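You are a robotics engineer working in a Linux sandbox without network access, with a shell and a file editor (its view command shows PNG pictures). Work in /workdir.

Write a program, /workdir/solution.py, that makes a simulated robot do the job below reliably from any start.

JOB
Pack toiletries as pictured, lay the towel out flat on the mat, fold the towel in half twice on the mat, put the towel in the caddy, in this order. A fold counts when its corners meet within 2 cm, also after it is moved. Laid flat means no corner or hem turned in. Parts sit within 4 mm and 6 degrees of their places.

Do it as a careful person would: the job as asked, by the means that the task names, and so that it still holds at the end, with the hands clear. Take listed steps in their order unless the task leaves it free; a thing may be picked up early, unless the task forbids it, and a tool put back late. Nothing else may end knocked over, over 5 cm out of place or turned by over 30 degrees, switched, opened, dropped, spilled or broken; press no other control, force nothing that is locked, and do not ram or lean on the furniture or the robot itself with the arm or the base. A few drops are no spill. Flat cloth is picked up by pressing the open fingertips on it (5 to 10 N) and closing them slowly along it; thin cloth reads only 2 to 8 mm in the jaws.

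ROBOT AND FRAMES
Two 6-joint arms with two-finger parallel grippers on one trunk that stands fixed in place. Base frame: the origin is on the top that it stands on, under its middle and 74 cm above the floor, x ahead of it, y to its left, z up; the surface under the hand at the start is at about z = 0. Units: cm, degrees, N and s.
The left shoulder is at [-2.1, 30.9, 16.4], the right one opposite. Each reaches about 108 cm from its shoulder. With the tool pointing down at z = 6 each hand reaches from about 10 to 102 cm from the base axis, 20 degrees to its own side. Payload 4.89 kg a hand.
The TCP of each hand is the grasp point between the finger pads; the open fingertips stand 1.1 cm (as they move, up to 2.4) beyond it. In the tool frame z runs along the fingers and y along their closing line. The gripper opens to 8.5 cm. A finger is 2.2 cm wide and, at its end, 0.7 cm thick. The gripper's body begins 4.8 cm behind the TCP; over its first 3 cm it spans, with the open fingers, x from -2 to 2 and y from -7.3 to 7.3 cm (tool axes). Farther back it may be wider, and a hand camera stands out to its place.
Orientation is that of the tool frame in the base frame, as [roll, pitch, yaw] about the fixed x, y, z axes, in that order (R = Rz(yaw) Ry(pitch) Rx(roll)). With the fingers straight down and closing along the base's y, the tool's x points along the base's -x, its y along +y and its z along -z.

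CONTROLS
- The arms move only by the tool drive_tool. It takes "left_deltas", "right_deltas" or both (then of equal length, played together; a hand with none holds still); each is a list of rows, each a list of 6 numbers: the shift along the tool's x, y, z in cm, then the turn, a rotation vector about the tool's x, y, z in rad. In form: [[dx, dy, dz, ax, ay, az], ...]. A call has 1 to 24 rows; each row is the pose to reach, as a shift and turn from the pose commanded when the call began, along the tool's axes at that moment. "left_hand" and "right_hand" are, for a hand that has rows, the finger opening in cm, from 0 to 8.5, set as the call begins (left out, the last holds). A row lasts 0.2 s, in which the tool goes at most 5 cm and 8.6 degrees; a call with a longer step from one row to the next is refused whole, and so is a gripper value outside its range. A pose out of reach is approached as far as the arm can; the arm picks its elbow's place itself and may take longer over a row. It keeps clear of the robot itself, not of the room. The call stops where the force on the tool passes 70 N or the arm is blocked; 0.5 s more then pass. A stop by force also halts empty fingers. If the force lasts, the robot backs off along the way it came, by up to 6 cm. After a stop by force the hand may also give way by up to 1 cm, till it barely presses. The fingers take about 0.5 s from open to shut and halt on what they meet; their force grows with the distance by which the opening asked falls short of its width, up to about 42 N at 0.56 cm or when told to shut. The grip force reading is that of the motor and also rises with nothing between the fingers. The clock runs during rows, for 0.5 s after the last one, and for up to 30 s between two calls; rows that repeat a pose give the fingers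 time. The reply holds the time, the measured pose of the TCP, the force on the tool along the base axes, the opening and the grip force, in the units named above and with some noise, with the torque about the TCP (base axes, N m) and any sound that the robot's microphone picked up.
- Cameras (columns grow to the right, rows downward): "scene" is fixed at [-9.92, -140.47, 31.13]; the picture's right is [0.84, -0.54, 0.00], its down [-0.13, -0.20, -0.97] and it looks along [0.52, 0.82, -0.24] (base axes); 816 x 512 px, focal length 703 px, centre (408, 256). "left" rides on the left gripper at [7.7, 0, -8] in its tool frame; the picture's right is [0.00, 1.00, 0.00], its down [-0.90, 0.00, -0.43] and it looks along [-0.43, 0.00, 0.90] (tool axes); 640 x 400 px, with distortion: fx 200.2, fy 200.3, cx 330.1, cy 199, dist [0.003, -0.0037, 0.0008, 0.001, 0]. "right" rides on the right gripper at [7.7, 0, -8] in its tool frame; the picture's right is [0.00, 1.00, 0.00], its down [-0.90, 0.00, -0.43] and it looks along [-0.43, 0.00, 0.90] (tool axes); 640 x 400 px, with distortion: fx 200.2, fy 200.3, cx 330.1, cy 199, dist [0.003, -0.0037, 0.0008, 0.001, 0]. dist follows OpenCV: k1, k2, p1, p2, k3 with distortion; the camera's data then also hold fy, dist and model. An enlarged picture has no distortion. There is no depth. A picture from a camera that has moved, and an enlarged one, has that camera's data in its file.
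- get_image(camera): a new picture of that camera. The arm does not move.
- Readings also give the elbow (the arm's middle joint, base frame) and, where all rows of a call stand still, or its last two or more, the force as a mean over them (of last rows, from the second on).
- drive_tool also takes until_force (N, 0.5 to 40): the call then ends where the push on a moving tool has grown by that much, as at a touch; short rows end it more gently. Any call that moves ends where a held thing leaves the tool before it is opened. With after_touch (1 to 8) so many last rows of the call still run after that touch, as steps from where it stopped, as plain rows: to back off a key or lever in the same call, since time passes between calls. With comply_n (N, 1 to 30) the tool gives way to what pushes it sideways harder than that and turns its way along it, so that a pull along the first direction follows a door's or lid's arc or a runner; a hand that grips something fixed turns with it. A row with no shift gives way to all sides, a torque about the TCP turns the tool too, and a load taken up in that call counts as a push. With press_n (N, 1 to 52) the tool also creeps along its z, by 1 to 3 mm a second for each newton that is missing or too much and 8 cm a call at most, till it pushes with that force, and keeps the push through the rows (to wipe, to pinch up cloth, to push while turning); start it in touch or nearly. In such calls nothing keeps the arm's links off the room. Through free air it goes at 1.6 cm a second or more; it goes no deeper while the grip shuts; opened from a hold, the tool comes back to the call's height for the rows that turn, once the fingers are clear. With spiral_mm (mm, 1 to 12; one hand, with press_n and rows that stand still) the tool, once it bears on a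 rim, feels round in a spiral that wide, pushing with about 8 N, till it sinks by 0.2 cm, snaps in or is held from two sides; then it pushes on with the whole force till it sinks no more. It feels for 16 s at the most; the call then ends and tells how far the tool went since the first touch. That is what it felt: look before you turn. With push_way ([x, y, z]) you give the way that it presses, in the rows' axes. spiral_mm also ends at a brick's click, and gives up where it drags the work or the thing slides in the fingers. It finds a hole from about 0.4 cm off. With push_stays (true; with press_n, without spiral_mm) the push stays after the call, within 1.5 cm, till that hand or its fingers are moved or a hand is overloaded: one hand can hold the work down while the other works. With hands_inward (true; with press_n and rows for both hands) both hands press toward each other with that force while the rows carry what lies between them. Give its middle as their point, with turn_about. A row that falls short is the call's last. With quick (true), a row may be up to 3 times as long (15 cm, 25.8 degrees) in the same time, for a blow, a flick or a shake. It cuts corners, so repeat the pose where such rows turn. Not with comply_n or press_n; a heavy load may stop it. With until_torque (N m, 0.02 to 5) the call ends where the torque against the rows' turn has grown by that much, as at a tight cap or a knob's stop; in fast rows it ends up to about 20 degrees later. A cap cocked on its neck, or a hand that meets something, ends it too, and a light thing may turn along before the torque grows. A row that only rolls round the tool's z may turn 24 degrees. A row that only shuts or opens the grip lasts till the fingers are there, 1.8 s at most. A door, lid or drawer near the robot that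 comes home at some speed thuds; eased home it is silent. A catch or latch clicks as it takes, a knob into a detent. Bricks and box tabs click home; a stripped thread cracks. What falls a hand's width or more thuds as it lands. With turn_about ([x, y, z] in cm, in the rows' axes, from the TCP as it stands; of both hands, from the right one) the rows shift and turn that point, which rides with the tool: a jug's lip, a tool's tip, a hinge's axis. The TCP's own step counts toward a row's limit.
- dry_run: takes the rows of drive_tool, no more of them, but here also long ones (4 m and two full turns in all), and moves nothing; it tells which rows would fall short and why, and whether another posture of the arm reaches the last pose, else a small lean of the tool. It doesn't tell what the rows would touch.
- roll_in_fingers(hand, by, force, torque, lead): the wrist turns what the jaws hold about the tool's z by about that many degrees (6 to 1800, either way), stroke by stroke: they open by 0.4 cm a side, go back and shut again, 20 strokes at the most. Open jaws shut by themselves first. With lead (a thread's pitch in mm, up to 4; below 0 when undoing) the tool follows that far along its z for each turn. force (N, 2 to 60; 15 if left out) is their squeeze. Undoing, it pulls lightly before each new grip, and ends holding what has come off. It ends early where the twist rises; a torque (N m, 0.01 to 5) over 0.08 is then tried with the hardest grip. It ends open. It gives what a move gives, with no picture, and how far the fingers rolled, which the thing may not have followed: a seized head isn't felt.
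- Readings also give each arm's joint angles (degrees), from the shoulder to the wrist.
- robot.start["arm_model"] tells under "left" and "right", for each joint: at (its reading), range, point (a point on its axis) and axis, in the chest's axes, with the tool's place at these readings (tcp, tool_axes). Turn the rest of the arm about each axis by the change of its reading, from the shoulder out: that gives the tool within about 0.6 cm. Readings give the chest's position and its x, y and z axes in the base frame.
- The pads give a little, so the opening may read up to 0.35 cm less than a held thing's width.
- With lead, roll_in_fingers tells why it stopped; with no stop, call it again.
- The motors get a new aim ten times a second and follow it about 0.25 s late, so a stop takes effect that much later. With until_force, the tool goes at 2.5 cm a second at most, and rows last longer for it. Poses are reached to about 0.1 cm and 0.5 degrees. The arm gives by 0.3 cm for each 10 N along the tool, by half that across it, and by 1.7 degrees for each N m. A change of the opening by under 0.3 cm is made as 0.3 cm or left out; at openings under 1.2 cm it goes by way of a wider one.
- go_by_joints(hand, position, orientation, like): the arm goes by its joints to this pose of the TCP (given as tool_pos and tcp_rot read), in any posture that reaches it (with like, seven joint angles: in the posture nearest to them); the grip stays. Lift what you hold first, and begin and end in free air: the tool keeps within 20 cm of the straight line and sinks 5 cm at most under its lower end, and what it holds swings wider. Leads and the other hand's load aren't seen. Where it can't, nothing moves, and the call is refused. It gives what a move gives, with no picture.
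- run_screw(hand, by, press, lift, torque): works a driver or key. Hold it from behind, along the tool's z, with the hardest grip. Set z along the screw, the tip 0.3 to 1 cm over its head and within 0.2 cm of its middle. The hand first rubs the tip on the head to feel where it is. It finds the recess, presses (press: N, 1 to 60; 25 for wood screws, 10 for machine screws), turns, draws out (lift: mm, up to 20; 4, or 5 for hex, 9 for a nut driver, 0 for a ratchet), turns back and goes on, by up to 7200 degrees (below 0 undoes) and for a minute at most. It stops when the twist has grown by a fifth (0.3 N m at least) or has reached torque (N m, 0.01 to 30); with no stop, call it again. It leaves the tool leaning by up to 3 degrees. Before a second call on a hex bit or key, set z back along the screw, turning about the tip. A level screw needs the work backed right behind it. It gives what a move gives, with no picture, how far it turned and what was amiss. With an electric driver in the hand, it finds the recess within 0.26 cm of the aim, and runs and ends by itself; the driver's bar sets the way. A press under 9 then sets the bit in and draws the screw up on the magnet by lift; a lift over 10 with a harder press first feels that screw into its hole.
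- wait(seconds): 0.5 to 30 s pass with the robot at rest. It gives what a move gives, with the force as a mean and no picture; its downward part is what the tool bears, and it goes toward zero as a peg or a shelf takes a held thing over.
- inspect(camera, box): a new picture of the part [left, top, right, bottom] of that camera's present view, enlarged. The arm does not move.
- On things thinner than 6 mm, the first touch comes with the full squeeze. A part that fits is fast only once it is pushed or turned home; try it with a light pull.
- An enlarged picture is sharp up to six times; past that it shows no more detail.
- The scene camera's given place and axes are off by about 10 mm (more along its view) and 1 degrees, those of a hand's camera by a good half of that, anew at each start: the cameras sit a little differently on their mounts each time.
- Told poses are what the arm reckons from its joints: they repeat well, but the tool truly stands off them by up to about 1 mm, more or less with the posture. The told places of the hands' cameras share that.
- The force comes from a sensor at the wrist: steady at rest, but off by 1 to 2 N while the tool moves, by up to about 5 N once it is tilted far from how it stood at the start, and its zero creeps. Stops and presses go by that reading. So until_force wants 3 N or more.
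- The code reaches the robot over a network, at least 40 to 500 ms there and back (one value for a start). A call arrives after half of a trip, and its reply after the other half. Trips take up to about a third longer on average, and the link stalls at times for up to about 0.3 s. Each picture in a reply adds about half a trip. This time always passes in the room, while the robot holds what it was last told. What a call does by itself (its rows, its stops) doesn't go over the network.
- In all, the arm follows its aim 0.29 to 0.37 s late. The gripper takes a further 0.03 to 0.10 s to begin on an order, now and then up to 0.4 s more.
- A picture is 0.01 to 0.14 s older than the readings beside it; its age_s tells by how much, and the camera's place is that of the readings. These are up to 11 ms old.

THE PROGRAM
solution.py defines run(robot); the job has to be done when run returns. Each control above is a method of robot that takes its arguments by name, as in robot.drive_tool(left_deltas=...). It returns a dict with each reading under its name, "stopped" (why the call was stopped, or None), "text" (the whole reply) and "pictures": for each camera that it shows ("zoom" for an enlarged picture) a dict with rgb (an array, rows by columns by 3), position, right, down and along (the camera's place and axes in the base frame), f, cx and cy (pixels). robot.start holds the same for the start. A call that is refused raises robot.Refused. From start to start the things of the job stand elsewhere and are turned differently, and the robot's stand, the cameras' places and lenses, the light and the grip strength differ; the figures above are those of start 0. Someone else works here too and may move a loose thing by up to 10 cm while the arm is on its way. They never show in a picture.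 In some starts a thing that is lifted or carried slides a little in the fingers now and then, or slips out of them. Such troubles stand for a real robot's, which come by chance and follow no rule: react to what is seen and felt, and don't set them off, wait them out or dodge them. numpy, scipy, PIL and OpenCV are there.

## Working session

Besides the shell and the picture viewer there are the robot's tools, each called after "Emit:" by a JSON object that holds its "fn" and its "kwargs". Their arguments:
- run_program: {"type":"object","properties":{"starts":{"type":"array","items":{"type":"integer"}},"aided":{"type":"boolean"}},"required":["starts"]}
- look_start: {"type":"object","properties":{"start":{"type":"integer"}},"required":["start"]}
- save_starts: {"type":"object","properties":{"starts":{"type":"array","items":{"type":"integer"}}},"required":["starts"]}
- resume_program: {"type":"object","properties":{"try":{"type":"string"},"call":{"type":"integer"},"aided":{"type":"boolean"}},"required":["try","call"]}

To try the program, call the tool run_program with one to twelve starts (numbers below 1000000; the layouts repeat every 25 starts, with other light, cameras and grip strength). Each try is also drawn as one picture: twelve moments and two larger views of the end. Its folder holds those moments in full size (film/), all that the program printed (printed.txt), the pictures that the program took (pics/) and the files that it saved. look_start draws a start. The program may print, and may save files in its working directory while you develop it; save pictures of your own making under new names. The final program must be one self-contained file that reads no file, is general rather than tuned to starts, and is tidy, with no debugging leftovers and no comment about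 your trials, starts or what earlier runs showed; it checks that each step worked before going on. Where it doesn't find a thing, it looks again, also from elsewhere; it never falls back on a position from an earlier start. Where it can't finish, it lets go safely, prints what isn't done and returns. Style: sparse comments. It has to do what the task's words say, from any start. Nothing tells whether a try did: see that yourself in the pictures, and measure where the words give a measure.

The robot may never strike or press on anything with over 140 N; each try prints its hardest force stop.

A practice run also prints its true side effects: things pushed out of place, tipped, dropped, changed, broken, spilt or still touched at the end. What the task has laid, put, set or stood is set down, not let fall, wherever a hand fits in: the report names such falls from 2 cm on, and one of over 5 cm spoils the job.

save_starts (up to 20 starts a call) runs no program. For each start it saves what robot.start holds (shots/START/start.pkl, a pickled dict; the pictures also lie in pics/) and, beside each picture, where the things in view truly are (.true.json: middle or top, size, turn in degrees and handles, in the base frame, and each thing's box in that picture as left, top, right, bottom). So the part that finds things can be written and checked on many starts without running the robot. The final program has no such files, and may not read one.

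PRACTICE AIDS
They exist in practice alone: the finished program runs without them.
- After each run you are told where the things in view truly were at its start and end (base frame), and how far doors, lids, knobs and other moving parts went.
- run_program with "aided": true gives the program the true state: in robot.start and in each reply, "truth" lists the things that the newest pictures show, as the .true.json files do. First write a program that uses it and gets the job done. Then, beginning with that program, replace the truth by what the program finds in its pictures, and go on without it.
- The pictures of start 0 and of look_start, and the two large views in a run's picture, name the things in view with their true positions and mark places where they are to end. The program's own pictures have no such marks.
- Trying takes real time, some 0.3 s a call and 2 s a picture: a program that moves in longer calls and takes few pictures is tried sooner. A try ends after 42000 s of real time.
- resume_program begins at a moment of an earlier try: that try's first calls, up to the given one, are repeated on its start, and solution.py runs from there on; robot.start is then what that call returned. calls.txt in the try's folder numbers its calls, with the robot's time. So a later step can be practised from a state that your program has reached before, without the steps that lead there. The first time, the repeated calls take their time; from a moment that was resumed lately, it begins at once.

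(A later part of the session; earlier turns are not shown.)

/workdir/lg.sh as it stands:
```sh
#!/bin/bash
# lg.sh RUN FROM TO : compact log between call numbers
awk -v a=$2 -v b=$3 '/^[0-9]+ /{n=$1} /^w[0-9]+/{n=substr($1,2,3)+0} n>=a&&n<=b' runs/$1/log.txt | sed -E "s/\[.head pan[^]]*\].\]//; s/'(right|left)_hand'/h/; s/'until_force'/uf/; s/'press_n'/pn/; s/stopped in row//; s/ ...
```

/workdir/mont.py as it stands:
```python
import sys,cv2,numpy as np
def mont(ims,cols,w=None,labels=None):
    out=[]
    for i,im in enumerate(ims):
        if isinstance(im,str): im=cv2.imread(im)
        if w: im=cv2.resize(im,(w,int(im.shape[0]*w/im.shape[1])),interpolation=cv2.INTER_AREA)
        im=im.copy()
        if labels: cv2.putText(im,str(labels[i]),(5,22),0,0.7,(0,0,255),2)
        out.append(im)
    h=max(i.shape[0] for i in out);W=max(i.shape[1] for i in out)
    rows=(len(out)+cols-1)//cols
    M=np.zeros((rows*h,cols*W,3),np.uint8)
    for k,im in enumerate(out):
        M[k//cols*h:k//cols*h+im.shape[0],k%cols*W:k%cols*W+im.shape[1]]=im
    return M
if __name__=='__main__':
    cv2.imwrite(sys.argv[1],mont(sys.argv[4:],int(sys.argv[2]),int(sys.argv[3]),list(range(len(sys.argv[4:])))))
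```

Emit:
{"fn": "run_program", "kwargs": {"starts": [300,302,304,305,306,307,309,310,311,312,314,315], "aided": true}}

```text
start 300: the program ran to its end; ended at 462 s after 211 calls; force stops 0; side effects: none; picture: runs/106_start300/film.png
truly, at the start (base frame, cm): caddy middle [29.4, -91.4, 1.6], turned -90.0 degrees; soap dish middle [29.2, -68.5, 1.3], turned -92.0 degrees; pink soap middle [37.7, -68.8, 1.6], turned -87.0 degrees; travel shampoo middle [43.5, -77.0, 5.1], turned -2.0 degrees; soap dish lid middle [46.0, -69.0, 1.5], turned -92.0 degrees; shampoo cap middle [32.5, -76.7, 1.3], turned 88.0 degrees; towel middle [33.1, -20.3, 0.4], its own corners [[21.3, 3.8, 0.3], [17.3, -40.1, 0.5], [44.6, -43.6, 0.4], [48.3, -0.3, 0.3]], 100% lying open; mat top [38.5, -33.0, 0.2], turned -90.0 degrees; caddy top [24.7, -91.4, 0.4], turned -90.0 degrees; mosquito trap middle [47.0, 4.5, 6.8], turned -90.0 degrees; white toiletry tray middle [37.7, -71.3, 0.6], turned -92.0 degrees; emergency lantern middle [47.3, 16.4, 7.5], turned -90.0 degrees; green lead middle [32.0, 13.8, 0.2]; yellow lead middle [22.5, 10.3, 0.2]; wifi router middle [48.1, 27.8, 7.3], turned -90.0 degrees; caddy leaflet middle [64.6, -82.0, 13.3], turned -90.0 degrees
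truly, at the end (base frame, cm): caddy middle [29.4, -91.5, 1.6], turned -90.0 degrees; soap dish middle [42.2, -87.8, 1.3], turned -90.0 degrees; pink soap middle [42.1, -87.8, 2.0], turned -90.0 degrees; travel shampoo middle [42.1, -97.4, 5.1], turned -90.0 degrees; soap dish lid middle [42.2, -87.8, 2.6], turned -90.0 degrees; shampoo cap middle [42.1, -97.4, 9.5], turned 88.0 degrees; towel middle [25.0, -92.1, 1.6], its own corners [[15.0, -85.4, 2.9], [15.2, -85.9, 0.7], [15.1, -85.4, 1.3], [14.1, -85.9, 1.7]], 26% lying open; mat top [38.5, -33.0, 0.2], turned -90.0 degrees; caddy top [24.7, -91.5, 0.4], turned -90.0 degrees; charging chart middle [63.9, 39.0, 18.7], turned -90.0 degrees; battery pack middle [47.1, 61.2, 6.9], turned -90.0 degrees; wifi router middle [48.1, 27.8, 7.3], turned -90.0 degrees; caddy leaflet middle [64.6, -82.0, 13.3], turned -90.0 degrees; green small plug middle [34.2, 28.5, 0.5], turned 0.0 degrees; green wide plug middle [29.8, 28.7, 0.5], turned 0.0 degrees; light switch rocker middle [73.5, -115.0, 45.3], turned to 7.0 degrees (shut -7.0, open 7.0)
truly, parts that move: light switch rocker turns from -7 (shut) to 7 (open) degrees: 7 at the start, 7 to 7 on the way, 7 at the end

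start 302: the program ran to its end; ended at 514 s after 226 calls; force stops 0; side effects: none; picture: runs/106_start302/film.png
truly, at the start (base frame, cm): caddy middle [32.4, -62.6, 1.6], turned -88.0 degrees; soap dish middle [29.8, -39.4, 1.3], turned -90.0 degrees; pink soap middle [38.3, -39.4, 1.6], turned -85.0 degrees; travel shampoo middle [44.3, -47.5, 5.1], turned 0.0 degrees; soap dish lid middle [46.6, -39.4, 1.5], turned -90.0 degrees; shampoo cap middle [33.3, -47.5, 1.3], turned 90.0 degrees; towel middle [38.0, 10.5, 0.4], its own corners [[29.3, 35.7, 0.7], [20.0, -7.4, 0.4], [46.8, -14.0, 0.4], [54.9, 29.1, 1.0]], 100% lying open; mat top [38.5, -3.0, 0.2], turned -90.0 degrees; caddy top [27.7, -62.7, 0.4], turned -88.0 degrees
truly, at the end (base frame, cm): caddy middle [32.4, -62.6, 1.6], turned -88.0 degrees; soap dish middle [45.0, -58.3, 1.3], turned -88.0 degrees; pink soap middle [45.1, -58.4, 2.0], turned -88.0 degrees; travel shampoo middle [45.4, -67.8, 5.1], turned -88.0 degrees; soap dish lid middle [45.0, -58.3, 2.6], turned -88.0 degrees; shampoo cap middle [45.4, -67.8, 9.5], turned 92.0 degrees; towel middle [27.8, -63.5, 1.6], its own corners [[17.8, -56.7, 2.7], [17.9, -57.4, 0.7], [17.7, -57.1, 1.3], [17.0, -57.5, 1.7]], 27% lying open; mat top [38.5, -3.0, 0.2], turned -90.0 degrees; caddy top [27.7, -62.8, 0.4], turned -88.0 degrees; emergency lantern middle [47.3, 46.4, 7.5], turned -90.0 degrees; mosquito trap middle [46.3, 34.9, 6.8], turned -84.0 degrees; wifi router middle [48.1, 57.8, 7.3], turned -90.0 degrees; green lead middle [32.0, 43.8, 0.2]; green small plug middle [34.2, 58.5, 0.5], turned 0.0 degrees; caddy leaflet middle [64.6, -52.0, 13.3], turned -90.0 degrees; light switch rocker middle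 [73.5, -85.0, 45.3], turned to 7.0 degrees (shut -7.0, open 7.0)
truly, parts that move: light switch rocker turns from -7 (shut) to 7 (open) degrees: 7 at the start, 7 to 7 on the way, 7 at the end

start 304: the program ran to its end; ended at 504 s after 213 calls; force stops 0; side effects: none; picture: runs/106_start304/film.png
truly, at the start (base frame, cm): caddy middle [35.3, -51.2, 1.6], turned -92.0 degrees; soap dish middle [31.5, -28.5, 1.3], turned -90.0 degrees; pink soap middle [40.0, -28.5, 1.6], turned -85.0 degrees; travel shampoo middle [46.0, -36.6, 5.1], turned 0.0 degrees; soap dish lid middle [48.3, -28.5, 1.5], turned -90.0 degrees; shampoo cap middle [35.0, -36.6, 1.3], turned 90.0 degrees; towel middle [33.2, 20.2, 0.4], its own corners [[20.4, 43.8, 0.5], [18.2, -0.3, 0.4], [45.7, -2.5, 0.4], [47.0, 40.6, 0.1]], 100% lying open; mat top [38.5, 7.0, 0.2], turned -90.0 degrees; caddy top [30.6, -51.0, 0.4], turned -92.0 degrees; caddy leaflet middle [64.6, -42.0, 13.3], turned -90.0 degrees; white toiletry tray middle [40.0, -31.0, 0.6], turned -90.0 degrees
truly, at the end (base frame, cm): caddy middle [35.3, -51.2, 1.6], turned -92.0 degrees; soap dish middle [48.2, -47.8, 1.3], turned -92.0 degrees; pink soap middle [48.1, -47.8, 2.0], turned -92.0 degrees; travel shampoo middle [47.8, -57.4, 5.1], turned -92.0 degrees; soap dish lid middle [48.2, -47.8, 2.6], turned -92.0 degrees; shampoo cap middle [47.8, -57.4, 9.5], turned 88.0 degrees; towel middle [30.4, -51.9, 1.6], its own corners [[21.1, -44.4, 2.4], [21.6, -44.3, 0.7], [20.8, -44.4, 1.3], [20.4, -44.7, 1.8]], 27% lying open; mat top [38.5, 7.0, 0.2], turned -90.0 degrees; caddy top [30.6, -51.1, 0.4], turned -92.0 degrees; emergency lantern middle [47.3, 56.4, 7.5],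 turned -90.0 degrees; mosquito trap middle [46.8, 44.5, 6.8], turned -91.0 degrees; wifi router middle [48.1, 67.8, 7.3], turned -90.0 degrees; caddy leaflet middle [64.6, -42.0, 13.3], turned -90.0 degrees; green lead middle [32.0, 53.8, 0.2]; charging chart middle [63.8, 79.0, 18.7], turned -90.0 degrees; white toiletry tray middle [40.0, -31.0, 0.6], turned -90.0 degrees

start 305: the program ran to its end; ended at 429 s after 207 calls; force stops 2, the hardest at 137 N; side effects: none; picture: runs/106_start305/film.png
truly, at the start (base frame, cm): caddy middle [36.5, -41.8, 1.6], turned -90.0 degrees; soap dish middle [31.5, -18.5, 1.3], turned -90.0 degrees; pink soap middle [40.0, -18.5, 1.6], turned -85.0 degrees; travel shampoo middle [46.0, -26.6, 5.1], turned 0.0 degrees; soap dish lid middle [48.3, -18.5, 1.5], turned -90.0 degrees; shampoo cap middle [35.0, -26.6, 1.3], turned 90.0 degrees; towel middle [32.9, 29.8, 0.4], its own corners [[20.5, 53.7, 0.5], [17.4, 9.7, 0.5], [44.8, 6.7, 0.4], [47.3, 49.9, 0.4]], 100% lying open; mat top [38.5, 17.0, 0.2], turned -90.0 degrees; caddy top [31.8, -41.8, 0.4], turned -90.0 degrees; caddy leaflet middle [64.7, -31.9, 13.3], turned -90.0 degrees; white toiletry tray middle [40.0, -21.0, 0.6], turned -90.0 degrees
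truly, at the end (base frame, cm): caddy middle [36.7, -41.9, 1.6], turned -90.0 degrees; soap dish middle [49.4, -38.1, 1.3], turned -90.0 degrees; pink soap middle [49.4, -38.1, 2.0], turned -90.0 degrees; travel shampoo middle [49.4, -47.7, 5.1], turned -90.0 degrees; soap dish lid middle [49.4, -38.1, 2.7], turned -90.0 degrees; shampoo cap middle [49.4, -47.7, 9.5], turned 90.0 degrees; towel middle [36.5, -40.7, 2.2], its own corners [[27.5, -33.0, 2.3], [27.7, -33.7, 0.7], [27.5, -33.6, 1.3], [26.9, -33.5, 1.9]], 24% lying open; mat top [38.5, 17.0, 0.2], turned -90.0 degrees; caddy top [32.0, -41.9, 0.4], turned -90.0 degrees; caddy leaflet middle [65.4, -31.5, 13.3], turned -90.0 degrees; emergency lantern middle [47.3, 66.4, 7.5], turned -90.0 degrees; wifi router middle [48.1, 77.8, 7.3], turned -90.0 degrees; mosquito trap middle [47.0, 54.5, 6.8], turned -90.0 degrees; white toiletry tray middle [40.0, -21.0, 0.6], turned -90.0 degrees; green lead middle [32.0, 63.8, 0.2]; green small plug middle [34.2, 78.5, 0.5], turned 0.0 degrees
Not done: laying out, folding and stowing the towel (the right arm was stopped on its way).

start 306: the program ran to its end; ended at 459 s after 223 calls; force stops 0; side effects: none; picture: runs/106_start306/film.png
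truly, at the start (base frame, cm): caddy middle [34.5, -92.2, 1.6], turned -89.0 degrees; soap dish middle [30.7, -69.4, 1.3], turned -89.0 degrees; pink soap middle [39.2, -69.3, 1.6], turned -84.0 degrees; travel shampoo middle [45.3, -77.4, 5.1], turned 1.0 degrees; soap dish lid middle [47.5, -69.3, 1.5], turned -89.0 degrees; shampoo cap middle [34.3, -77.5, 1.3], turned 91.0 degrees; towel middle [34.6, -21.3, 0.4], its own corners [[21.6, 2.2, 1.0], [19.6, -41.8, 0.4], [47.1, -44.2, 0.4], [49.1, -0.2, 0.3]], 100% lying open; mat top [38.5, -33.0, 0.2], turned -90.0 degrees; caddy top [29.8, -92.3, 0.4], turned -89.0 degrees; mosquito trap middle [47.0, 4.5, 6.8], turned -90.0 degrees; emergency lantern middle [47.3, 16.4, 7.5], turned -90.0 degrees; white toiletry tray middle [39.2, -71.8, 0.6], turned -89.0 degrees; green lead middle [32.0, 13.8, 0.2]; yellow lead middle [22.5, 10.3, 0.2]
truly, at the end (base frame, cm): caddy middle [34.5, -92.3, 1.6], turned -89.0 degrees; soap dish middle [47.2, -88.3, 1.3], turned -89.0 degrees; pink soap middle [47.2, -88.3, 2.0], turned -90.0 degrees; travel shampoo middle [47.2, -97.9, 5.1], turned -90.0 degrees; soap dish lid middle [47.2, -88.3, 2.6], turned -89.0 degrees; shampoo cap middle [47.2, -97.9, 9.5], turned 91.0 degrees; towel middle [29.7, -92.5, 1.6], its own corners [[20.7, -85.2, 2.5], [20.2, -85.9, 0.7], [19.4, -85.6, 1.3], [19.8, -85.7, 1.9]], 27% lying open; mat top [38.5, -33.0, 0.2], turned -90.0 degrees; caddy top [29.8, -92.3, 0.4], turned -89.0 degrees; charging chart middle [63.9, 39.0, 18.7], turned -90.0 degrees; battery pack middle [47.1, 61.2, 6.9], turned -90.0 degrees; caddy leaflet middle [64.6, -82.0, 13.3], turned -90.0 degrees; wifi router middle [48.1, 27.8, 7.3], turned -90.0 degrees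; green small plug middle [34.2, 28.5, 0.5], turned 0.0 degrees; green wide plug middle [29.8, 28.7, 0.5], turned 0.0 degrees; yellow small plug middle [24.7, 24.2, 0.6], turned 0.0 degrees

start 307: the program ran to its end; ended at 432 s after 219 calls; force stops 0; side effects: none; picture: runs/106_start307/film.png
truly, at the start (base frame, cm): caddy middle [36.3, -43.5, 1.6], turned -89.0 degrees; soap dish middle [28.3, -19.2, 1.3], turned -95.0 degrees; pink soap middle [36.8, -19.9, 1.6], turned -90.0 degrees; travel shampoo middle [42.1, -28.5, 5.1], turned -5.0 degrees; soap dish lid middle [45.1, -20.6, 1.5], turned -95.0 degrees; shampoo cap middle [31.1, -27.6, 1.3], turned 85.0 degrees; towel middle [36.8, 28.9, 0.4], its own corners [[23.5, 52.1, 1.0], [22.3, 8.1, 0.4], [49.8, 6.4, 0.4], [50.6, 49.8, 0.5]], 100% lying open; mat top [38.5, 17.0, 0.2], turned -90.0 degrees; caddy top [31.6, -43.6, 0.4], turned -89.0 degrees; caddy leaflet middle [64.6, -32.0, 13.3], turned -90.0 degrees
truly, at the end (base frame, cm): caddy middle [36.5, -43.5, 1.6], turned -89.0 degrees; soap dish middle [49.3, -39.4, 1.3], turned -89.0 degrees; pink soap middle [49.4, -39.4, 2.0], turned -89.0 degrees; travel shampoo middle [49.3, -48.9, 5.1], turned -89.0 degrees; soap dish lid middle [49.3, -39.4, 2.6], turned -89.0 degrees; shampoo cap middle [49.3, -48.9, 9.5], turned 84.0 degrees; towel middle [32.3, -44.0, 1.6], its own corners [[21.8, -37.6, 2.3], [22.2, -38.3, 0.7], [21.9, -38.0, 1.2], [21.3, -38.1, 1.8]], 28% lying open; mat top [38.5, 17.0, 0.2], turned -90.0 degrees; caddy top [31.8, -43.6, 0.4], turned -89.0 degrees; emergency lantern middle [47.3, 66.4, 7.5], turned -90.0 degrees; mosquito trap middle [47.0, 54.5, 6.8], turned -90.0 degrees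; wifi router middle [48.1, 77.8, 7.3], turned -90.0 degrees; green lead middle [32.0, 63.8, 0.2]; caddy leaflet middle [64.6, -32.0, 13.3], turned -90.0 degrees; green small plug middle [34.2, 78.5, 0.5], turned 0.0 degrees; yellow lead middle [22.5, 60.3, 0.2]

start 309: the program ran to its end; ended at 439 s after 212 calls; force stops 0; side effects: none; picture: runs/106_start309/film.png
truly, at the start (base frame, cm): caddy middle [33.4, -92.8, 1.6], turned -93.0 degrees; soap dish middle [28.5, -68.5, 1.3], turned -91.0 degrees; pink soap middle [37.0, -68.7, 1.6], turned -86.0 degrees; travel shampoo middle [42.8, -76.9, 5.1], turned -1.0 degrees; soap dish lid middle [45.3, -68.9, 1.5], turned -91.0 degrees; shampoo cap middle [31.8, -76.7, 1.3], turned 89.0 degrees; towel middle [42.1, -21.4, 0.4], its own corners [[27.9, 1.2, 0.3], [28.6, -43.0, 0.4], [56.2, -43.2, 0.4], [54.9, 0.8, 0.8]], 100% lying open; mat top [38.5, -33.0, 0.2], turned -90.0 degrees; caddy top [28.7, -92.5, 0.4], turned -93.0 degrees; mosquito trap middle [46.7, 4.7, 6.8], turned -93.0 degrees; emergency lantern middle [47.3, 16.4, 7.5], turned -90.0 degrees; green lead middle [32.0, 13.8, 0.2]; white toiletry tray middle [37.0, -71.2, 0.6], turned -91.0 degrees; wifi router middle [48.1, 27.8, 7.3], turned -90.0 degrees; yellow lead middle [22.5, 10.3, 0.2]
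truly, at the end (base frame, cm): caddy middle [33.4, -92.9, 1.6], turned -94.0 degrees; soap dish middle [46.3, -89.8, 1.3], turned -94.0 degrees; travel shampoo middle [45.7, -99.4, 5.1], turned -94.0 degrees; soap dish lid middle [46.3, -89.8, 2.6], turned -94.0 degrees; shampoo cap middle [45.7, -99.4, 9.5], turned 85.0 degrees; towel middle [29.5, -92.8, 1.6], its own corners [[20.7, -84.9, 2.4], [20.3, -84.9, 0.7], [20.4, -84.6, 1.5], [18.7, -86.1, 1.6]], 27% lying open; mat top [38.5, -33.0, 0.2], turned -90.0 degrees; caddy top [28.7, -92.6, 0.4], turned -94.0 degrees; charging chart middle [63.9, 39.0, 18.7], turned -90.0 degrees; wifi router middle [48.1, 27.8, 7.3], turned -90.0 degrees; caddy leaflet middle [64.3, -81.9, 13.3], turned -90.0 degrees; green small plug middle [34.2, 28.5, 0.5], turned 0.0 degrees; green wide plug middle [29.8, 28.7, 0.5], turned 0.0 degrees; yellow small plug middle [24.7, 24.2, 0.6], turned 0.0 degrees; emergency lantern middle [47.3, 16.4, 7.5], turned -90.0 degrees; yellow wide plug middle [20.3, 24.2, 0.5], turned 0.0 degrees

start 310: the program ran to its end; ended at 497 s after 222 calls; force stops 0; side effects: none; picture: runs/106_start310/film.png
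truly, at the start (base frame, cm): caddy middle [33.9, -93.4, 1.6], turned -89.0 degrees; soap dish middle [32.1, -69.2, 1.3], turned -90.0 degrees; pink soap middle [40.6, -69.3, 1.6], turned -85.0 degrees; travel shampoo middle [46.6, -77.4, 5.1], turned 0.0 degrees; soap dish lid middle [48.9, -69.3, 1.5], turned -90.0 degrees; shampoo cap middle [35.6, -77.4, 1.3], turned 90.0 degrees; towel middle [31.8, -20.9, 0.4], its own corners [[19.0, 2.7, 0.6], [16.7, -41.3, 0.4], [44.2, -43.8, 0.4], [46.3, -0.2, 0.3]], 100% lying open; mat top [38.5, -33.0, 0.2], turned -90.0 degrees; caddy top [29.2, -93.5, 0.4], turned -89.0 degrees; mosquito trap middle [47.0, 4.5, 6.8], turned -90.0 degrees; emergency lantern middle [47.3, 16.4, 7.5], turned -90.0 degrees; green lead middle [32.0, 13.8, 0.2]; wifi router middle [48.1, 27.8, 7.3], turned -90.0 degrees; white toiletry tray middle [40.6, -71.8, 0.6], turned -90.0 degrees; yellow lead middle [22.5, 10.3, 0.2]; green small plug middle [34.2, 28.5, 0.5], turned 0.0 degrees
truly, at the end (base frame, cm): caddy middle [33.9, -93.5, 1.6], turned -89.0 degrees; soap dish middle [46.6, -89.5, 1.3], turned -90.0 degrees; travel shampoo middle [46.6, -99.1, 5.1], turned -89.0 degrees; soap dish lid middle [46.6, -89.5, 2.6], turned -90.0 degrees; shampoo cap middle [46.6, -99.1, 9.5], turned 91.0 degrees; towel middle [29.2, -93.5, 1.7], its own corners [[18.8, -86.9, 2.7], [19.5, -87.2, 0.7], [19.0, -86.9, 1.3], [18.5, -87.2, 1.8]], 27% lying open; mat top [38.5, -33.0, 0.2], turned -90.0 degrees; caddy top [29.2, -93.5, 0.4], turned -89.0 degrees; charging chart middle [63.9, 39.0, 18.7], turned -90.0 degrees; caddy leaflet middle [64.6, -82.0, 13.3], turned -90.0 degrees; wifi router middle [48.1, 27.8, 7.3], turned -90.0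 degrees; green small plug middle [34.2, 28.5, 0.5], turned 0.0 degrees; green wide plug middle [29.8, 28.7, 0.5], turned 0.0 degrees; yellow small plug middle [24.7, 24.2, 0.6], turned 0.0 degrees; emergency lantern middle [47.3, 16.4, 7.5], turned -90.0 degrees; yellow wide plug middle [20.3, 24.2, 0.5], turned 0.0 degrees

start 311: the program ran to its end; ended at 477 s after 222 calls; force stops 0; side effects: none; picture: runs/106_start311/film.png
truly, at the start (base frame, cm): caddy middle [36.2, -42.0, 1.6], turned -91.0 degrees; soap dish middle [31.5, -18.5, 1.3], turned -90.0 degrees; pink soap middle [40.0, -18.5, 1.6], turned -85.0 degrees; travel shampoo middle [46.0, -26.6, 5.1], turned 0.0 degrees; soap dish lid middle [48.3, -18.5, 1.5], turned -90.0 degrees; shampoo cap middle [35.0, -26.6, 1.3], turned 90.0 degrees; towel middle [39.2, 30.2, 0.4], its own corners [[28.8, 53.8, 0.6], [22.9, 10.6, 0.4], [50.3, 6.9, 0.4], [54.8, 50.3, 0.9]], 100% lying open; mat top [38.5, 17.0, 0.2], turned -90.0 degrees; caddy top [31.5, -41.9, 0.4], turned -91.0 degrees; caddy leaflet middle [64.6, -32.0, 13.3], turned -90.0 degrees; white toiletry tray middle [40.0, -21.0, 0.6], turned -90.0 degrees
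truly, at the end (base frame, cm): caddy middle [36.2, -42.0, 1.6], turned -91.0 degrees; soap dish middle [49.0, -38.4, 1.3], turned -91.0 degrees; pink soap middle [49.0, -38.4, 2.0], turned -91.0 degrees; travel shampoo middle [48.8, -48.0, 5.1], turned -91.0 degrees; soap dish lid middle [49.0, -38.4, 2.6], turned -91.0 degrees; shampoo cap middle [48.8, -48.0, 9.5], turned 90.0 degrees; towel middle [31.8, -42.6, 1.6], its own corners [[22.0, -35.5, 2.9], [22.1, -36.0, 0.7], [21.9, -35.7, 1.3], [21.2, -36.0, 1.8]], 27% lying open; mat top [38.5, 17.0, 0.2], turned -90.0 degrees; caddy top [31.5, -41.9, 0.4], turned -91.0 degrees; mosquito trap middle [47.1, 54.8, 6.8], turned -90.0 degrees; caddy leaflet middle [64.6, -32.0, 13.3], turned -90.0 degrees; green lead middle [32.0, 63.8, 0.2]; yellow lead middle [22.5, 60.3, 0.2]; charging chart middle [63.9, 89.0, 18.7], turned -90.0 degrees; white toiletry tray middle [40.0, -21.0, 0.6], turned -90.0 degrees

start 312: the program ran to its end; ended at 507 s after 251 calls; force stops 0; side effects: none; picture: runs/106_start312/film.png
truly, at the start (base frame, cm): caddy middle [36.4, -41.8, 1.6], turned -87.0 degrees; soap dish middle [30.2, -18.6, 1.3], turned -90.0 degrees; pink soap middle [38.7, -18.6, 1.6], turned -85.0 degrees; travel shampoo middle [44.7, -26.7, 5.1], turned 0.0 degrees; soap dish lid middle [47.0, -18.6, 1.5], turned -90.0 degrees; shampoo cap middle [33.7, -26.7, 1.3], turned 90.0 degrees; towel middle [33.6, 30.9, 0.4], its own corners [[20.7, 54.5, 0.3], [18.6, 10.4, 0.4], [46.0, 8.0, 0.4], [47.7, 51.7, 0.2]], 100% lying open; mat top [38.5, 17.0, 0.2], turned -90.0 degrees; caddy top [31.7, -42.0, 0.4], turned -87.0 degrees; caddy leaflet middle [64.6, -32.0, 13.3],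 turned -90.0 degrees; white toiletry tray middle [38.7, -21.1, 0.6], turned -90.0 degrees
truly, at the end (base frame, cm): caddy middle [36.4, -41.8, 1.6], turned -87.0 degrees; soap dish middle [48.9, -37.4, 1.3], turned -87.0 degrees; pink soap middle [48.9, -37.4, 2.0], turned -87.0 degrees; travel shampoo middle [49.4, -46.9, 5.1], turned -88.0 degrees; soap dish lid middle [48.9, -37.4, 2.6], turned -87.0 degrees; shampoo cap middle [49.4, -46.9, 9.5], turned 107.0 degrees; towel middle [31.7, -42.2, 1.6], its own corners [[21.3, -35.8, 2.3], [21.6, -36.3, 0.7], [21.2, -36.2, 1.3], [20.5, -36.5, 1.7]], 27% lying open; mat top [38.5, 17.0, 0.2], turned -90.0 degrees; caddy top [31.7, -42.0, 0.4], turned -87.0 degrees; emergency lantern middle [47.3, 66.4, 7.5], turned -90.0 degrees; mosquito trap middle [46.2, 55.4, 6.8], turned -93.0 degrees; caddy leaflet middle [64.6, -32.0, 13.3], turned -90.0 degrees; wifi router middle [48.1, 77.8, 7.3], turned -90.0 degrees; green lead middle [32.0, 63.8, 0.2]; green small plug middle [34.2, 78.5, 0.5], turned 0.0 degrees; charging chart middle [63.8, 89.0, 18.7], turned -90.0 degrees

start 314: the program ran to its end; ended at 432 s after 216 calls; force stops 0; side effects: none; picture: runs/106_start314/film.png
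truly, at the start (base frame, cm): caddy middle [33.2, -91.1, 1.6], turned -89.0 degrees; soap dish middle [31.5, -68.5, 1.3], turned -90.0 degrees; pink soap middle [40.0, -68.5, 1.6], turned -85.0 degrees; travel shampoo middle [46.0, -76.6, 5.1], turned 0.0 degrees; soap dish lid middle [48.3, -68.5, 1.5], turned -90.0 degrees; shampoo cap middle [35.0, -76.6, 1.3], turned 90.0 degrees; towel middle [33.8, -19.8, 0.4], its own corners [[23.7, 5.0, 0.8], [16.6, -38.5, 0.3], [43.6, -44.0, 0.4], [50.4, -0.5, 0.3]], 100% lying open; mat top [38.5, -33.0, 0.2], turned -90.0 degrees; caddy top [28.5, -91.2, 0.4], turned -89.0 degrees; mosquito trap middle [47.0, 4.5, 6.8], turned -90.0 degrees; emergency lantern middle [47.3, 16.4, 7.5], turned -90.0 degrees; green lead middle [32.0, 13.8, 0.2]; wifi router middle [48.1, 27.8, 7.3], turned -90.0 degrees; white toiletry tray middle [40.0, -71.0, 0.6], turned -90.0 degrees; green small plug middle [34.2, 28.5, 0.5], turned 0.0 degrees
truly, at the end (base frame, cm): caddy middle [33.2, -91.1, 1.6], turned -89.0 degrees; soap dish middle [45.7, -86.9, 1.3], turned -89.0 degrees; travel shampoo middle [46.0, -96.5, 5.1], turned -89.0 degrees; soap dish lid middle [45.7, -86.9, 2.6], turned -89.0 degrees; shampoo cap middle [46.0, -96.5, 9.5], turned 92.0 degrees; towel middle [33.8, -89.7, 2.4], its own corners [[26.7, -82.3, 2.1], [25.5, -83.2, 0.7], [25.2, -82.9, 1.2], [25.3, -82.6, 1.8]], 23% lying open; mat top [38.5, -33.0, 0.2], turned -90.0 degrees; caddy top [28.5, -91.2, 0.4], turned -89.0 degrees; white toiletry tray middle [40.0, -71.0, 0.6], turned -90.0 degrees; charging chart middle [63.9, 39.0, 18.7], turned -90.0 degrees; battery pack middle [47.1, 61.2, 6.9], turned -90.0 degrees; wifi router middle [48.1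, 27.8, 7.3], turned -90.0 degrees; green small plug middle [34.2, 28.5, 0.5], turned 0.0 degrees; green wide plug middle [29.8, 28.7, 0.5], turned 0.0 degrees; caddy leaflet middle [64.9, -82.5, 13.3], turned -90.0 degrees; emergency lantern middle [47.3, 16.4, 7.5], turned -90.0 degrees
Not done: laying out, folding and stowing the towel (the right arm was stopped on its way).

start 315: the program ran to its end; ended at 560 s after 217 calls; force stops 0; side effects: none; picture: runs/106_start315/film.png
truly, at the start (base frame, cm): caddy middle [33.6, -93.3, 1.6], turned -90.0 degrees; soap dish middle [31.8, -69.6, 1.3], turned -92.0 degrees; pink soap middle [40.3, -69.9, 1.6], turned -87.0 degrees; travel shampoo middle [46.0, -78.2, 5.1], turned -2.0 degrees; soap dish lid middle [48.6, -70.2, 1.5], turned -92.0 degrees; shampoo cap middle [35.0, -77.8, 1.3], turned 88.0 degrees; towel middle [34.2, -20.5, 0.4], its own corners [[21.8, 3.3, 0.7], [19.0, -40.7, 0.4], [46.4, -43.4, 0.4], [48.7, -0.3, 0.3]], 100% lying open; mat top [38.5, -33.0, 0.2], turned -90.0 degrees; caddy top [28.9, -93.4, 0.4], turned -90.0 degrees; mosquito trap middle [47.0, 4.5, 6.8], turned -90.0 degrees; emergency lantern middle [47.3, 16.4, 7.5], turned -90.0 degrees; white toiletry tray middle [40.2, -72.4, 0.6], turned -92.0 degrees; green lead middle [32.0, 13.8, 0.2]; yellow lead middle [22.5, 10.3, 0.2]; wifi router middle [48.1, 27.8, 7.3], turned -90.0 degrees; caddy leaflet middle [64.6, -82.0, 13.3], turned -90.0 degrees
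truly, at the end (base frame, cm): caddy middle [33.7, -93.4, 1.6], turned -90.0 degrees; travel shampoo middle [46.4, -99.1, 5.1], turned -90.0 degrees; soap dish lid middle [46.4, -89.5, 2.6], turned -90.0 degrees; shampoo cap middle [46.4, -99.1, 9.5], turned 88.0 degrees; towel middle [28.9, -94.6, 1.6], its own corners [[19.2, -87.2, 2.5], [19.3, -88.1, 0.7], [18.8, -88.0, 1.3], [18.4, -87.9, 1.9]], 26% lying open; mat top [38.5, -33.0, 0.2], turned -90.0 degrees; caddy top [29.0, -93.4, 0.4], turned -90.0 degrees; charging chart middle [63.9, 39.0, 18.7], turned -90.0 degrees; caddy leaflet middle [64.6, -82.0, 13.3], turned -90.0 degrees; wifi router middle [48.1, 27.8, 7.3], turned -90.0 degrees; green small plug middle [34.2, 28.5, 0.5], turned 0.0 degrees; green wide plug middle [29.8, 28.7, 0.5], turned 0.0 degrees; yellow small plug middle [24.7, 24.2, 0.6], turned 0.0 degrees; emergency lantern middle [47.3, 16.4, 7.5], turned -90.0 degrees; white toiletry tray middle [40.2, -72.4, 0.6], turned -92.0 degrees
```

```bash
cd /workdir && python3 s2.py 106 | tee -a tmp/history.txt
```

```text
300: f f p0.41 p0.43 @154 once (-0.2 -1.0)(-0.5 -0.2) p0.81 @177 twice (-0.4 0.2)(-0.6 -0.2)(-0.3 -0.9) =1.1 t3.6 @204 END (-0.5 -0.3)(-0.5 -0.2)(-0.0 -1.1) =1.1 t4.0 c1(-14.1 5.6)
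302: SB@22:pack f f p0.49 p0.72 @173 once (-0.3 -0.9)(-0.3 -0.3) p0.84 @192 twice (-0.6 0.1)(-0.3 -0.3)(0.0 -0.9) =1.2 t3.3 @219 END (-0.7 -0.1)(-0.3 -0.2)(0.1 -0.9) =1.1 t3.8 c1(-14.5 5.2)
304: f f p0.49 p0.38 @160 once (-0.7 -1.2)(-0.1 -0.9) p1.01 @179 twice (0.2 -0.2)(0.0 -0.9)(0.3 -1.1) =1.1 t3.0 @206 END (0.1 -0.5)(0.1 -0.8)(0.4 -1.2) =1.3 t3.8 c1(-13.7 6.9)
305: f f p0.44 p0.48 @155 once (-0.2 -1.1)(0.0 -0.4) p1.16 @174 twice (-0.5 0.1)(-0.1 -0.5)(-0.1 -0.9) =1.1 t3.3 STOP@204 STOP@205 # UNFINISHED the right arm was stopped on its way STOP@206
306: f f p0.48 p0.44 @162 once (-0.6 -1.2)(-0.2 -0.7) p1.32 @181 twice (-0.3 0.2)(-0.2 -0.8)(-0.1 -0.8) =1.0 t3.4 @216 END (-0.7 0.5)(-0.3 -0.8)(-0.2 -0.4) =1.4 t3.8 c1(-14.3 6.4)
307: f f p0.4 p0.43 @165 once (-0.3 -1.0)(0.0 -0.5) p0.76 @184 twice (-0.4 0.0)(-0.1 -0.5)(-0.1 -0.8) =0.9 t3.2 @212 END (-0.7 -0.4)(-0.2 -0.3)(-0.2 -0.9) =0.9 t3.9 c1(-14.2 5.3)
309: f f p0.4 p0.48 @159 once (0.2 -0.6)(-0.5 0.1) p1.0 @178 twice (0.0 1.0)(-0.5 0.1)(1.2 -1.1) =2.4 t4.1 @205 END (0.0 0.4)(-0.3 0.0)(1.2 -1.7) =2.4 t4.1 c1(-13.0 8.0)
310: f f p0.44 p0.68 @161 once (-0.5 -1.0)(-0.3 -0.5) p0.79 @180 twice (-0.6 0.1)(-0.4 -0.4)(-0.3 -0.8) =0.9 t3.2 @215 END (-0.4 -0.6)(-0.4 -0.5)(-0.1 -1.0) =1.0 t4.0 c1(-14.4 6.2)
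311: f f f p0.48 p0.41 @170 once (-0.4 -0.7)(-0.2 -0.3) p0.89 @187 twice (-0.2 0.2)(-0.2 -0.3)(0.0 -0.9) =1.1 t3.3 @215 END (-0.5 -0.1)(-0.3 -0.2)(-0.0 -0.9) =0.9 t3.7 c1(-14.1 6.0)
312: STOP@39 SB@39:carry SB@56:grip f f p0.47 p0.47 @188 once (-0.2 -1.2)(-0.1 -0.4) p1.01 @209 twice (-0.2 0.1)(-0.2 -0.5)(0.1 -0.9) =1.0 t3.4 @244 END (-0.6 -0.3)(-0.2 -0.4)(0.1 -1.1) =1.1 t3.8 c1(-14.7 5.5)
314: STOP@21 SB@21:carry f f p0.45 p0.45 @169 once (-0.4 -1.3)(-0.1 -0.5) p0.75 @190 twice (-1.5 0.4)(-0.2 -0.5)(-0.9 -0.6) =1.6 t3.6 REACH@213 REACH@214 # UNFINISHED the right arm was stopped on its way
315: f f p0.44 p0.44 @161 once (-0.3 -1.4)(0.1 -0.7) p0.75 @182 twice (-0.9 -0.1)(0.0 -0.8)(-0.4 -1.0) =1.1 t3.4 @210 END (-0.9 -0.1)(-0.1 -0.4)(-0.3 -0.8) =0.9 t4.3 c1(-14.4 5.3)
```

```bash
cd /workdir && ./lg.sh 106_start305 190 207 250; echo; ./lg.sh 106_start314 204 216 330
```

```text
190 take_crease r t=385.4 p=[33.39,17.04,3.85] r=[154.8,-0.1,4.7] F=[-0.8,-1.2,4.4] o=0.92 g=28.2 {h: 0.0} 
 = towel [[28.0,-2.4,2.2],[28.5,-2.6,0.4],[28.4,-3.1,1.0],[28.4,-3.4,1.6]] 4.2 0.26
191 take_crease r t=387.3 p=[33.32,16.78,5.27] r=[154.9,0.1,4.7] F=[-0.5,-0.4,0.0] o=0.88 g=27.6 
 = towel [[27.9,-2.4,2.2],[28.4,-2.6,0.4],[28.4,-3.1,1.0],[28.4,-3.4,1.6]] 5.6 0.26
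 # REL pinched 0.88 (-0.5 0.2)(-0.0 -0.5)(-0.1 -0.8) =1.1 c1 [-6.6 -9.6 0.4] z0 2.2 top 5.6
 # 
192 lead r t=392.9 p=[45.68,5.8,10.93] r=[175.2,0.0,-76.2] F=[-0.5,0.3,0.0] o=0.88 g=27.6 
 = towel [[30.8,8.5,2.2],[30.8,7.9,0.4],[30.3,7.9,1.0],[30.0,7.8,1.6]] 11.2 0.2
193 lead r t=398.5 p=[32.01,-17.29,10.77] r=[179.7,-0.3,173.1] F=[-0.4,0.5,0.0] o=0.88 g=27.5 
 = towel [[40.8,-3.0,2.2],[40.1,-2.7,0.4],[40.2,-2.3,1.0],[40.3,-1.9,1.6]] 10.9 0.22
194 lead r t=400.5 p=[31.24,-23.83,10.76] r=[179.7,-0.3,173.0] F=[-0.5,0.0,0.0] o=0.88 g=27.9 
 = towel [[40.1,-10.3,2.7],[39.3,-9.7,0.6],[39.5,-9.4,1.2],[39.6,-9.2,1.7]] 10.8 0.22
 # REL led 0.35 (-0.9 0.5)(-0.2 -0.3)(-0.2 -0.5) =1.2 c1 [-6.3 -3.7 0.6] z0 2.7 top 10.8
 # 
w195_lead_in_r
 # caddy [ 36.65 -41.9 0. -0.31]
196 lead r t=406.3 p=[27.49,-53.0,10.91] r=[178.3,-5.2,172.8] F=[0.2,0.4,-0.1] o=0.88 g=27.8 
 = towel [[34.7,-37.5,2.3],[34.0,-37.6,0.7],[34.1,-37.4,1.3],[34.1,-36.9,1.9]] 10.9 0.22
197 lead r t=407.5 p=[27.5,-53.02,10.92] r=[178.3,-5.2,172.8] F=[-0.3,0.7,-0.1] o=0.88 g=27.4 
 # REL led 1 (-0.7 -0.2)(-0.1 -0.2)(-0.0 -0.7) =0.8 c1 [-4.6 -4.9 0.7] z0 2.3 top 10.9
 # 
198 lead r t=411.6 p=[39.98,-40.75,10.84] r=[-179.6,0.3,-84.4] F=[-0.3,-0.2,0.3] o=0.88 g=27.5 
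 = towel [[27.5,-33.0,2.3],[27.7,-33.7,0.7],[27.5,-33.5,1.3],[27.0,-33.5,1.9]] 10.9 0.2
199 lead_in r t=413.8 p=[42.37,-40.43,6.29] r=[170.0,-0.1,-84.2] F=[-0.5,-0.7,1.4] o=0.88 g=27.4 
 = towel [[27.5,-33.0,2.3],[27.7,-33.7,0.7],[27.5,-33.6,1.3],[26.9,-33.5,1.9]] 6.4 0.22
200 stow r t=415.1 p=[42.36,-40.43,6.29] r=[170.0,-0.1,-84.3] F=[-0.6,-0.1,0.5] o=3.96 g=0.1 {h: 4.0} 
 = towel [[27.5,-33.0,2.3],[27.7,-33.7,0.7],[27.5,-33.6,1.3],[26.9,-33.5,1.9]] 6.9 0.23
201 stow r t=417.5 p=[43.4,-40.34,12.19] r=[170.0,-0.1,-84.3] F=[-0.4,-0.2,0.5] o=3.96 g=0.1 
202 <genexpr> r t=421.4 p=[36.08,-41.1,19.07] r=[-179.9,-0.3,-174.5] F=[-0.2,0.0,-0.1] o=7.48 g=0.1 {h: 7.5} 
w203_stow_r
 # REL seen (-0.7 -0.1)(-0.1 -0.2)(-0.3 -0.8) =0.8 c1 [ -5.1 -24.2 0.7] z0 2.3 top 7.0
 # STAGE stow [-5.8 20.21 0. 6.53] [[-12.29 26.01] [ -7.54 -23.88] [ 7.54 -27.82] [ 12.29 25.69]] 
204 <genexpr> r t=424.5 p=[57.79,-37.06,14.24] r=[158.0,-9.8,-129.5] F=[-3.6,0.2,2.0] o=5.92 g=0.0 {h: 6.0} STOP row 10 (right hand): the force on the tool passed its limit at 137 N (the readings are from after the stop); the commanded pose is now th
 = caddy leaflet [65.4,-31.7,13.3] -90.0 0
205 <genexpr> r t=425.8 p=[60.28,-36.92,16.26] r=[158.1,-9.2,-126.0] F=[-3.8,0.3,4.2] o=5.92 g=0.2 {h: 6.0} STOP row 4 (right hand): the force on the tool passed its limit at 70 N (the readings are from after the stop); the commanded pose is now the 
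 = caddy leaflet [67.3,-31.5,14.4] -90.0 8
 # UNFINISHED the right arm was stopped on its way
206 rise r t=428.1 p=[59.1,-36.94,21.68] r=[157.4,-9.3,-125.5] F=[-0.2,0.4,-0.1] o=5.96 g=0.0 STOP row 5 (right hand): the arm was blocked; the commanded pose is now the measured one ['the right wrist leant on something,up to 45 N']
 = caddy leaflet [65.4,-31.5,13.3] -90.0 0
207 rise l t=429.3 p=[35.89,67.21,32.86] r=[180.0] F=[0.4,0.4,0.0] o=8.52 g=0.0 

w204_lead_in_r
 # caddy [ 33.08 -91.11 0. 1.01]
205 lead r t=408.3 p=[22.88,-102.18,10.73] r=[167.5] F=[0.7,-0.1,-0.8] o=0.85 g=29.5 
 = towel [[34.0,-88.5,2.4],[32.4,-87.9,0.7],[32.7,-87.7,1.3],[33.4,-87.5,1.8]] 10.8 0.23
206 lead r t=409.1 p=[22.84,-102.25,10.73] r=[167.5] F=[0.2,-0.5,-0.6] o=0.85 g=30.2 
 # REL led 1 (-1.7 0.2)(-0.3 -0.2)(-0.8 -0.5) =1.7 c1 [-6.2 -4.8 0.7] z0 2.4 top 10.8
 # 
207 lead r t=413.0 p=[36.44,-89.86,11.01] r=[-179.7,0.2,-83.0] F=[0.0,-0.9,-0.3] o=0.85 g=29.3 
 = towel [[26.8,-82.3,2.1],[25.5,-83.1,0.7],[25.3,-82.8,1.2],[25.4,-82.6,1.8]] 11.0 0.19
208 lead_in r t=415.1 p=[38.82,-89.52,6.27] r=[170.2,0.0,-83.0] F=[0.8,-0.2,2.7] o=0.85 g=29.4 
 = towel [[26.7,-82.3,2.1],[25.5,-83.2,0.7],[25.2,-82.9,1.2],[25.3,-82.6,1.8]] 6.5 0.22
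209 stow r t=416.5 p=[38.82,-89.52,6.27] r=[170.2,0.0,-83.0] F=[0.6,-0.3,0.9] o=4.05 g=0.1 {h: 4.0} 
 = towel [[26.7,-82.3,2.1],[25.5,-83.2,0.7],[25.2,-82.9,1.2],[25.3,-82.6,1.8]] 6.9 0.22
210 stow r t=418.6 p=[39.87,-89.43,12.16] r=[170.2,0.0,-83.0] F=[0.8,0.1,-0.5] o=4.05 g=0.1 
 = towel [[26.7,-82.3,2.1],[25.5,-83.2,0.7],[25.2,-82.9,1.2],[25.3,-82.6,1.8]] 7.4 0.23
211 <genexpr> r t=422.4 p=[32.45,-90.33,19.0] r=[179.7,-0.2,-173.0] F=[0.7,0.1,-0.3] o=7.55 g=0.0 {h: 7.5} 
w212_stow_r
 # REL seen (1.0 1.1)(-0.3 0.2)(-0.3 0.6) =1.6 c1 [-10.1 -5.4 0.7] z0 2.1 top 7.4
 # STAGE stow [-11.36 8.21 0. 78.51] [[-11.44 15.27] [ -9.98 -18.58] [ 9.98 -16.53] [ 11.44 19.84]] 
213 <genexpr> r t=427.7 p=[39.29,-63.25,10.23] r=[137.4,-8.2,-31.5] F=[0.8,-1.7,1.5] o=6.05 g=0.1 {h: 6.0} ['right hand out of reach,approached as far as the arm can: row 21 (row 21: joint 6 at its end (1 is at the shoulder); short by 1.4 cm and 8.0 degrees)']
214 <genexpr> r t=428.9 p=[39.28,-63.05,15.03] r=[137.4,-8.2,-31.0] F=[0.7,-1.7,1.6] o=6.05 g=0.1 {h: 6.0} ['right hand out of reach,approached as far as the arm can: row 3 (row 3: joint 6 at its end (1 is at the shoulder); short by 0.8 cm and 5.0 degrees)']
 # UNFINISHED the right arm was stopped on its way
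215 rise r t=431.2 p=[39.33,-62.99,28.02] r=[137.4,-8.2,-31.0] F=[1.2,-1.7,1.3] o=6.05 g=0.0 
216 rise l t=432.3 p=[35.99,44.99,32.99] r=[180.0] F=[-0.7,-0.4,-1.8] o=4.85 g=0.0 
```

```bash
cd /workdir && ./lg.sh 106_start309 158 180 200; python3 - <<'E'
import cv2,glob
from mont import mont
fs=[sorted(glob.glob(f'runs/106_start{s}/film/*.png'))[-1] for s in (305,314)]
cv2.imwrite('tmp/m.jpg',mont([cv2.imread(f) for f in fs],2,700,fs))
E
```

```text
158 <genexpr> l t=323.5 p=[36.13,44.92,32.02] r=[-179.9] F=[-0.2,1.1,-0.2] o=8.0 g=0.1 
159 <genexpr> r t=326.6 p=[41.53,-28.86,27.99] r=[-180.0] F=[-0.6,1.0,0.5] o=8.52 g=0.1 {h: 8.5} 
w160_overview_r
 # sides [13.4 13.92] [43.96 43.95] [-2.95 1.69 0. 1.83]
 # STAGE once
 # jog 0.00
161 <genexpr> r t=330.0 p=[35.43,-12.94,7.8] r=[-178.4] F=[-0.2,0.6,0.7] o=6.04 g=0.1 {h: 6.0} 
w162_look_closely_r
 # closely [-6.92 22.33] [-0.23 -0.06]
163 touch r t=331.5 p=[34.91,-13.03,3.93] r=[-178.4] F=[-1.1,0.8,0.1] o=6.04 g=0.0 {h: 6.0} 
164 touch r t=333.2 p=[34.88,-13.04,2.79] r=[-178.4] F=[-1.1,1.1,2.1] o=6.04 g=0.5 {uf: 3.5} STOP row 5 (right hand): touch 
165 pinch r t=336.1 p=[34.93,-13.0,3.22] r=[179.8,0.5,-178.4] F=[-0.9,1.6,8.7] o=1.0 g=37.1 {pn: 7,h: 0.0} 
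 = towel [[30.1,-8.1,0.4],[29.8,-50.9,0.4],[29.3,-50.7,1.3],[31.1,-8.2,0.9]] 3.7 0.48
166 lift r t=337.2 p=[34.94,-13.11,3.6] r=[-180.0,0.3,-178.4] F=[-0.8,0.7,2.0] o=0.88 g=33.5 
 = towel [[30.7,-7.9,0.4],[29.8,-50.9,0.4],[29.3,-50.7,1.3],[31.6,-8.1,0.9]] 3.9 0.48
167 bring_over r t=342.2 p=[35.58,-40.28,7.49] r=[179.9,-0.2,-178.4] F=[-0.7,0.6,0.1] o=0.88 g=32.7 
 = towel [[31.6,-35.6,2.7],[29.8,-50.8,0.4],[29.3,-50.7,1.3],[32.5,-35.2,4.1]] 7.8 0.27
w168_aim_r
 # WIDTH [ 6.5 10.37] 0.49
169 bring_over r t=346.1 p=[35.7,-40.69,7.5] r=[-178.4] F=[-1.1,0.1,-0.2] o=0.88 g=32.6 
 = towel [[31.8,-36.0,2.7],[29.8,-50.8,0.4],[29.3,-50.7,1.3],[32.6,-35.6,4.2]] 7.8 0.27
w170_aim_r
 # WIDTH [6.64 9.91] 0.29
171 bring_over r t=347.7 p=[35.79,-41.03,7.52] r=[-178.4] F=[-0.3,0.6,0.5] o=0.88 g=32.8 
 = towel [[31.8,-36.3,2.7],[29.8,-50.8,0.4],[29.3,-50.7,1.3],[32.7,-35.9,4.2]] 7.8 0.26
172 let_go l t=348.8 p=[36.13,44.92,32.02] r=[-179.9] F=[0.0,1.0,-0.2] o=4.8 g=0.0 {h: 4.8,'left_hand': 4.8} 
172 let_go r t=348.8 p=[35.79,-41.03,7.52] r=[-177.9] F=[-0.5,0.9,0.4] o=4.76 g=0.1 {h: 4.8,'left_hand': 4.8} 
 = towel [[28.6,-39.4,2.9],[29.8,-50.8,0.4],[29.3,-50.7,1.3],[28.8,-39.6,4.0]] 4.7 0.26
173 lift l t=350.1 p=[36.11,44.93,36.05] r=[-179.9] F=[-0.4,1.4,-0.8] o=4.8 g=0.1 
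173 lift r t=350.1 p=[35.74,-41.02,11.49] r=[-177.9] F=[-1.3,0.7,0.0] o=4.76 g=0.0 
174 rake r t=353.4 p=[35.42,-33.69,9.82] r=[-88.2] F=[-0.1,0.2,0.1] o=5.48 g=0.1 {h: 5.5} 
175 rake r t=358.9 p=[35.69,-47.63,7.53] r=[-180.0,-0.3,-88.8] F=[-0.4,0.3,-0.2] o=5.48 g=0.1 {h: 5.5} 
 = towel [[29.8,-49.8,2.2],[29.8,-50.8,0.4],[29.3,-50.7,1.1],[31.0,-51.9,1.3]] 4.1 0.27
176 rake r t=360.4 p=[35.65,-47.61,9.93] r=[-180.0,-0.3,-88.8] F=[-0.8,0.6,0.2] o=5.48 g=0.0 
177 <genexpr> l t=362.2 p=[36.01,45.01,32.0] r=[-179.9] F=[0.1,1.6,-0.3] o=4.8 g=0.0 
178 <genexpr> r t=366.5 p=[41.53,-28.94,28.08] r=[179.9,-0.2,-179.7] F=[-0.4,0.3,0.1] o=8.52 g=0.0 {h: 8.5} 
w179_overview_r
 # sides [13.62 13.57] [20.1 21.49] [-3. -7.18 0. 3.34]
 # STAGE twice 0.30
180 <genexpr> l t=368.3 p=[36.01,45.01,32.01] r=[-179.9] F=[0.2,1.5,-0.4] o=4.8 g=0.1 
```

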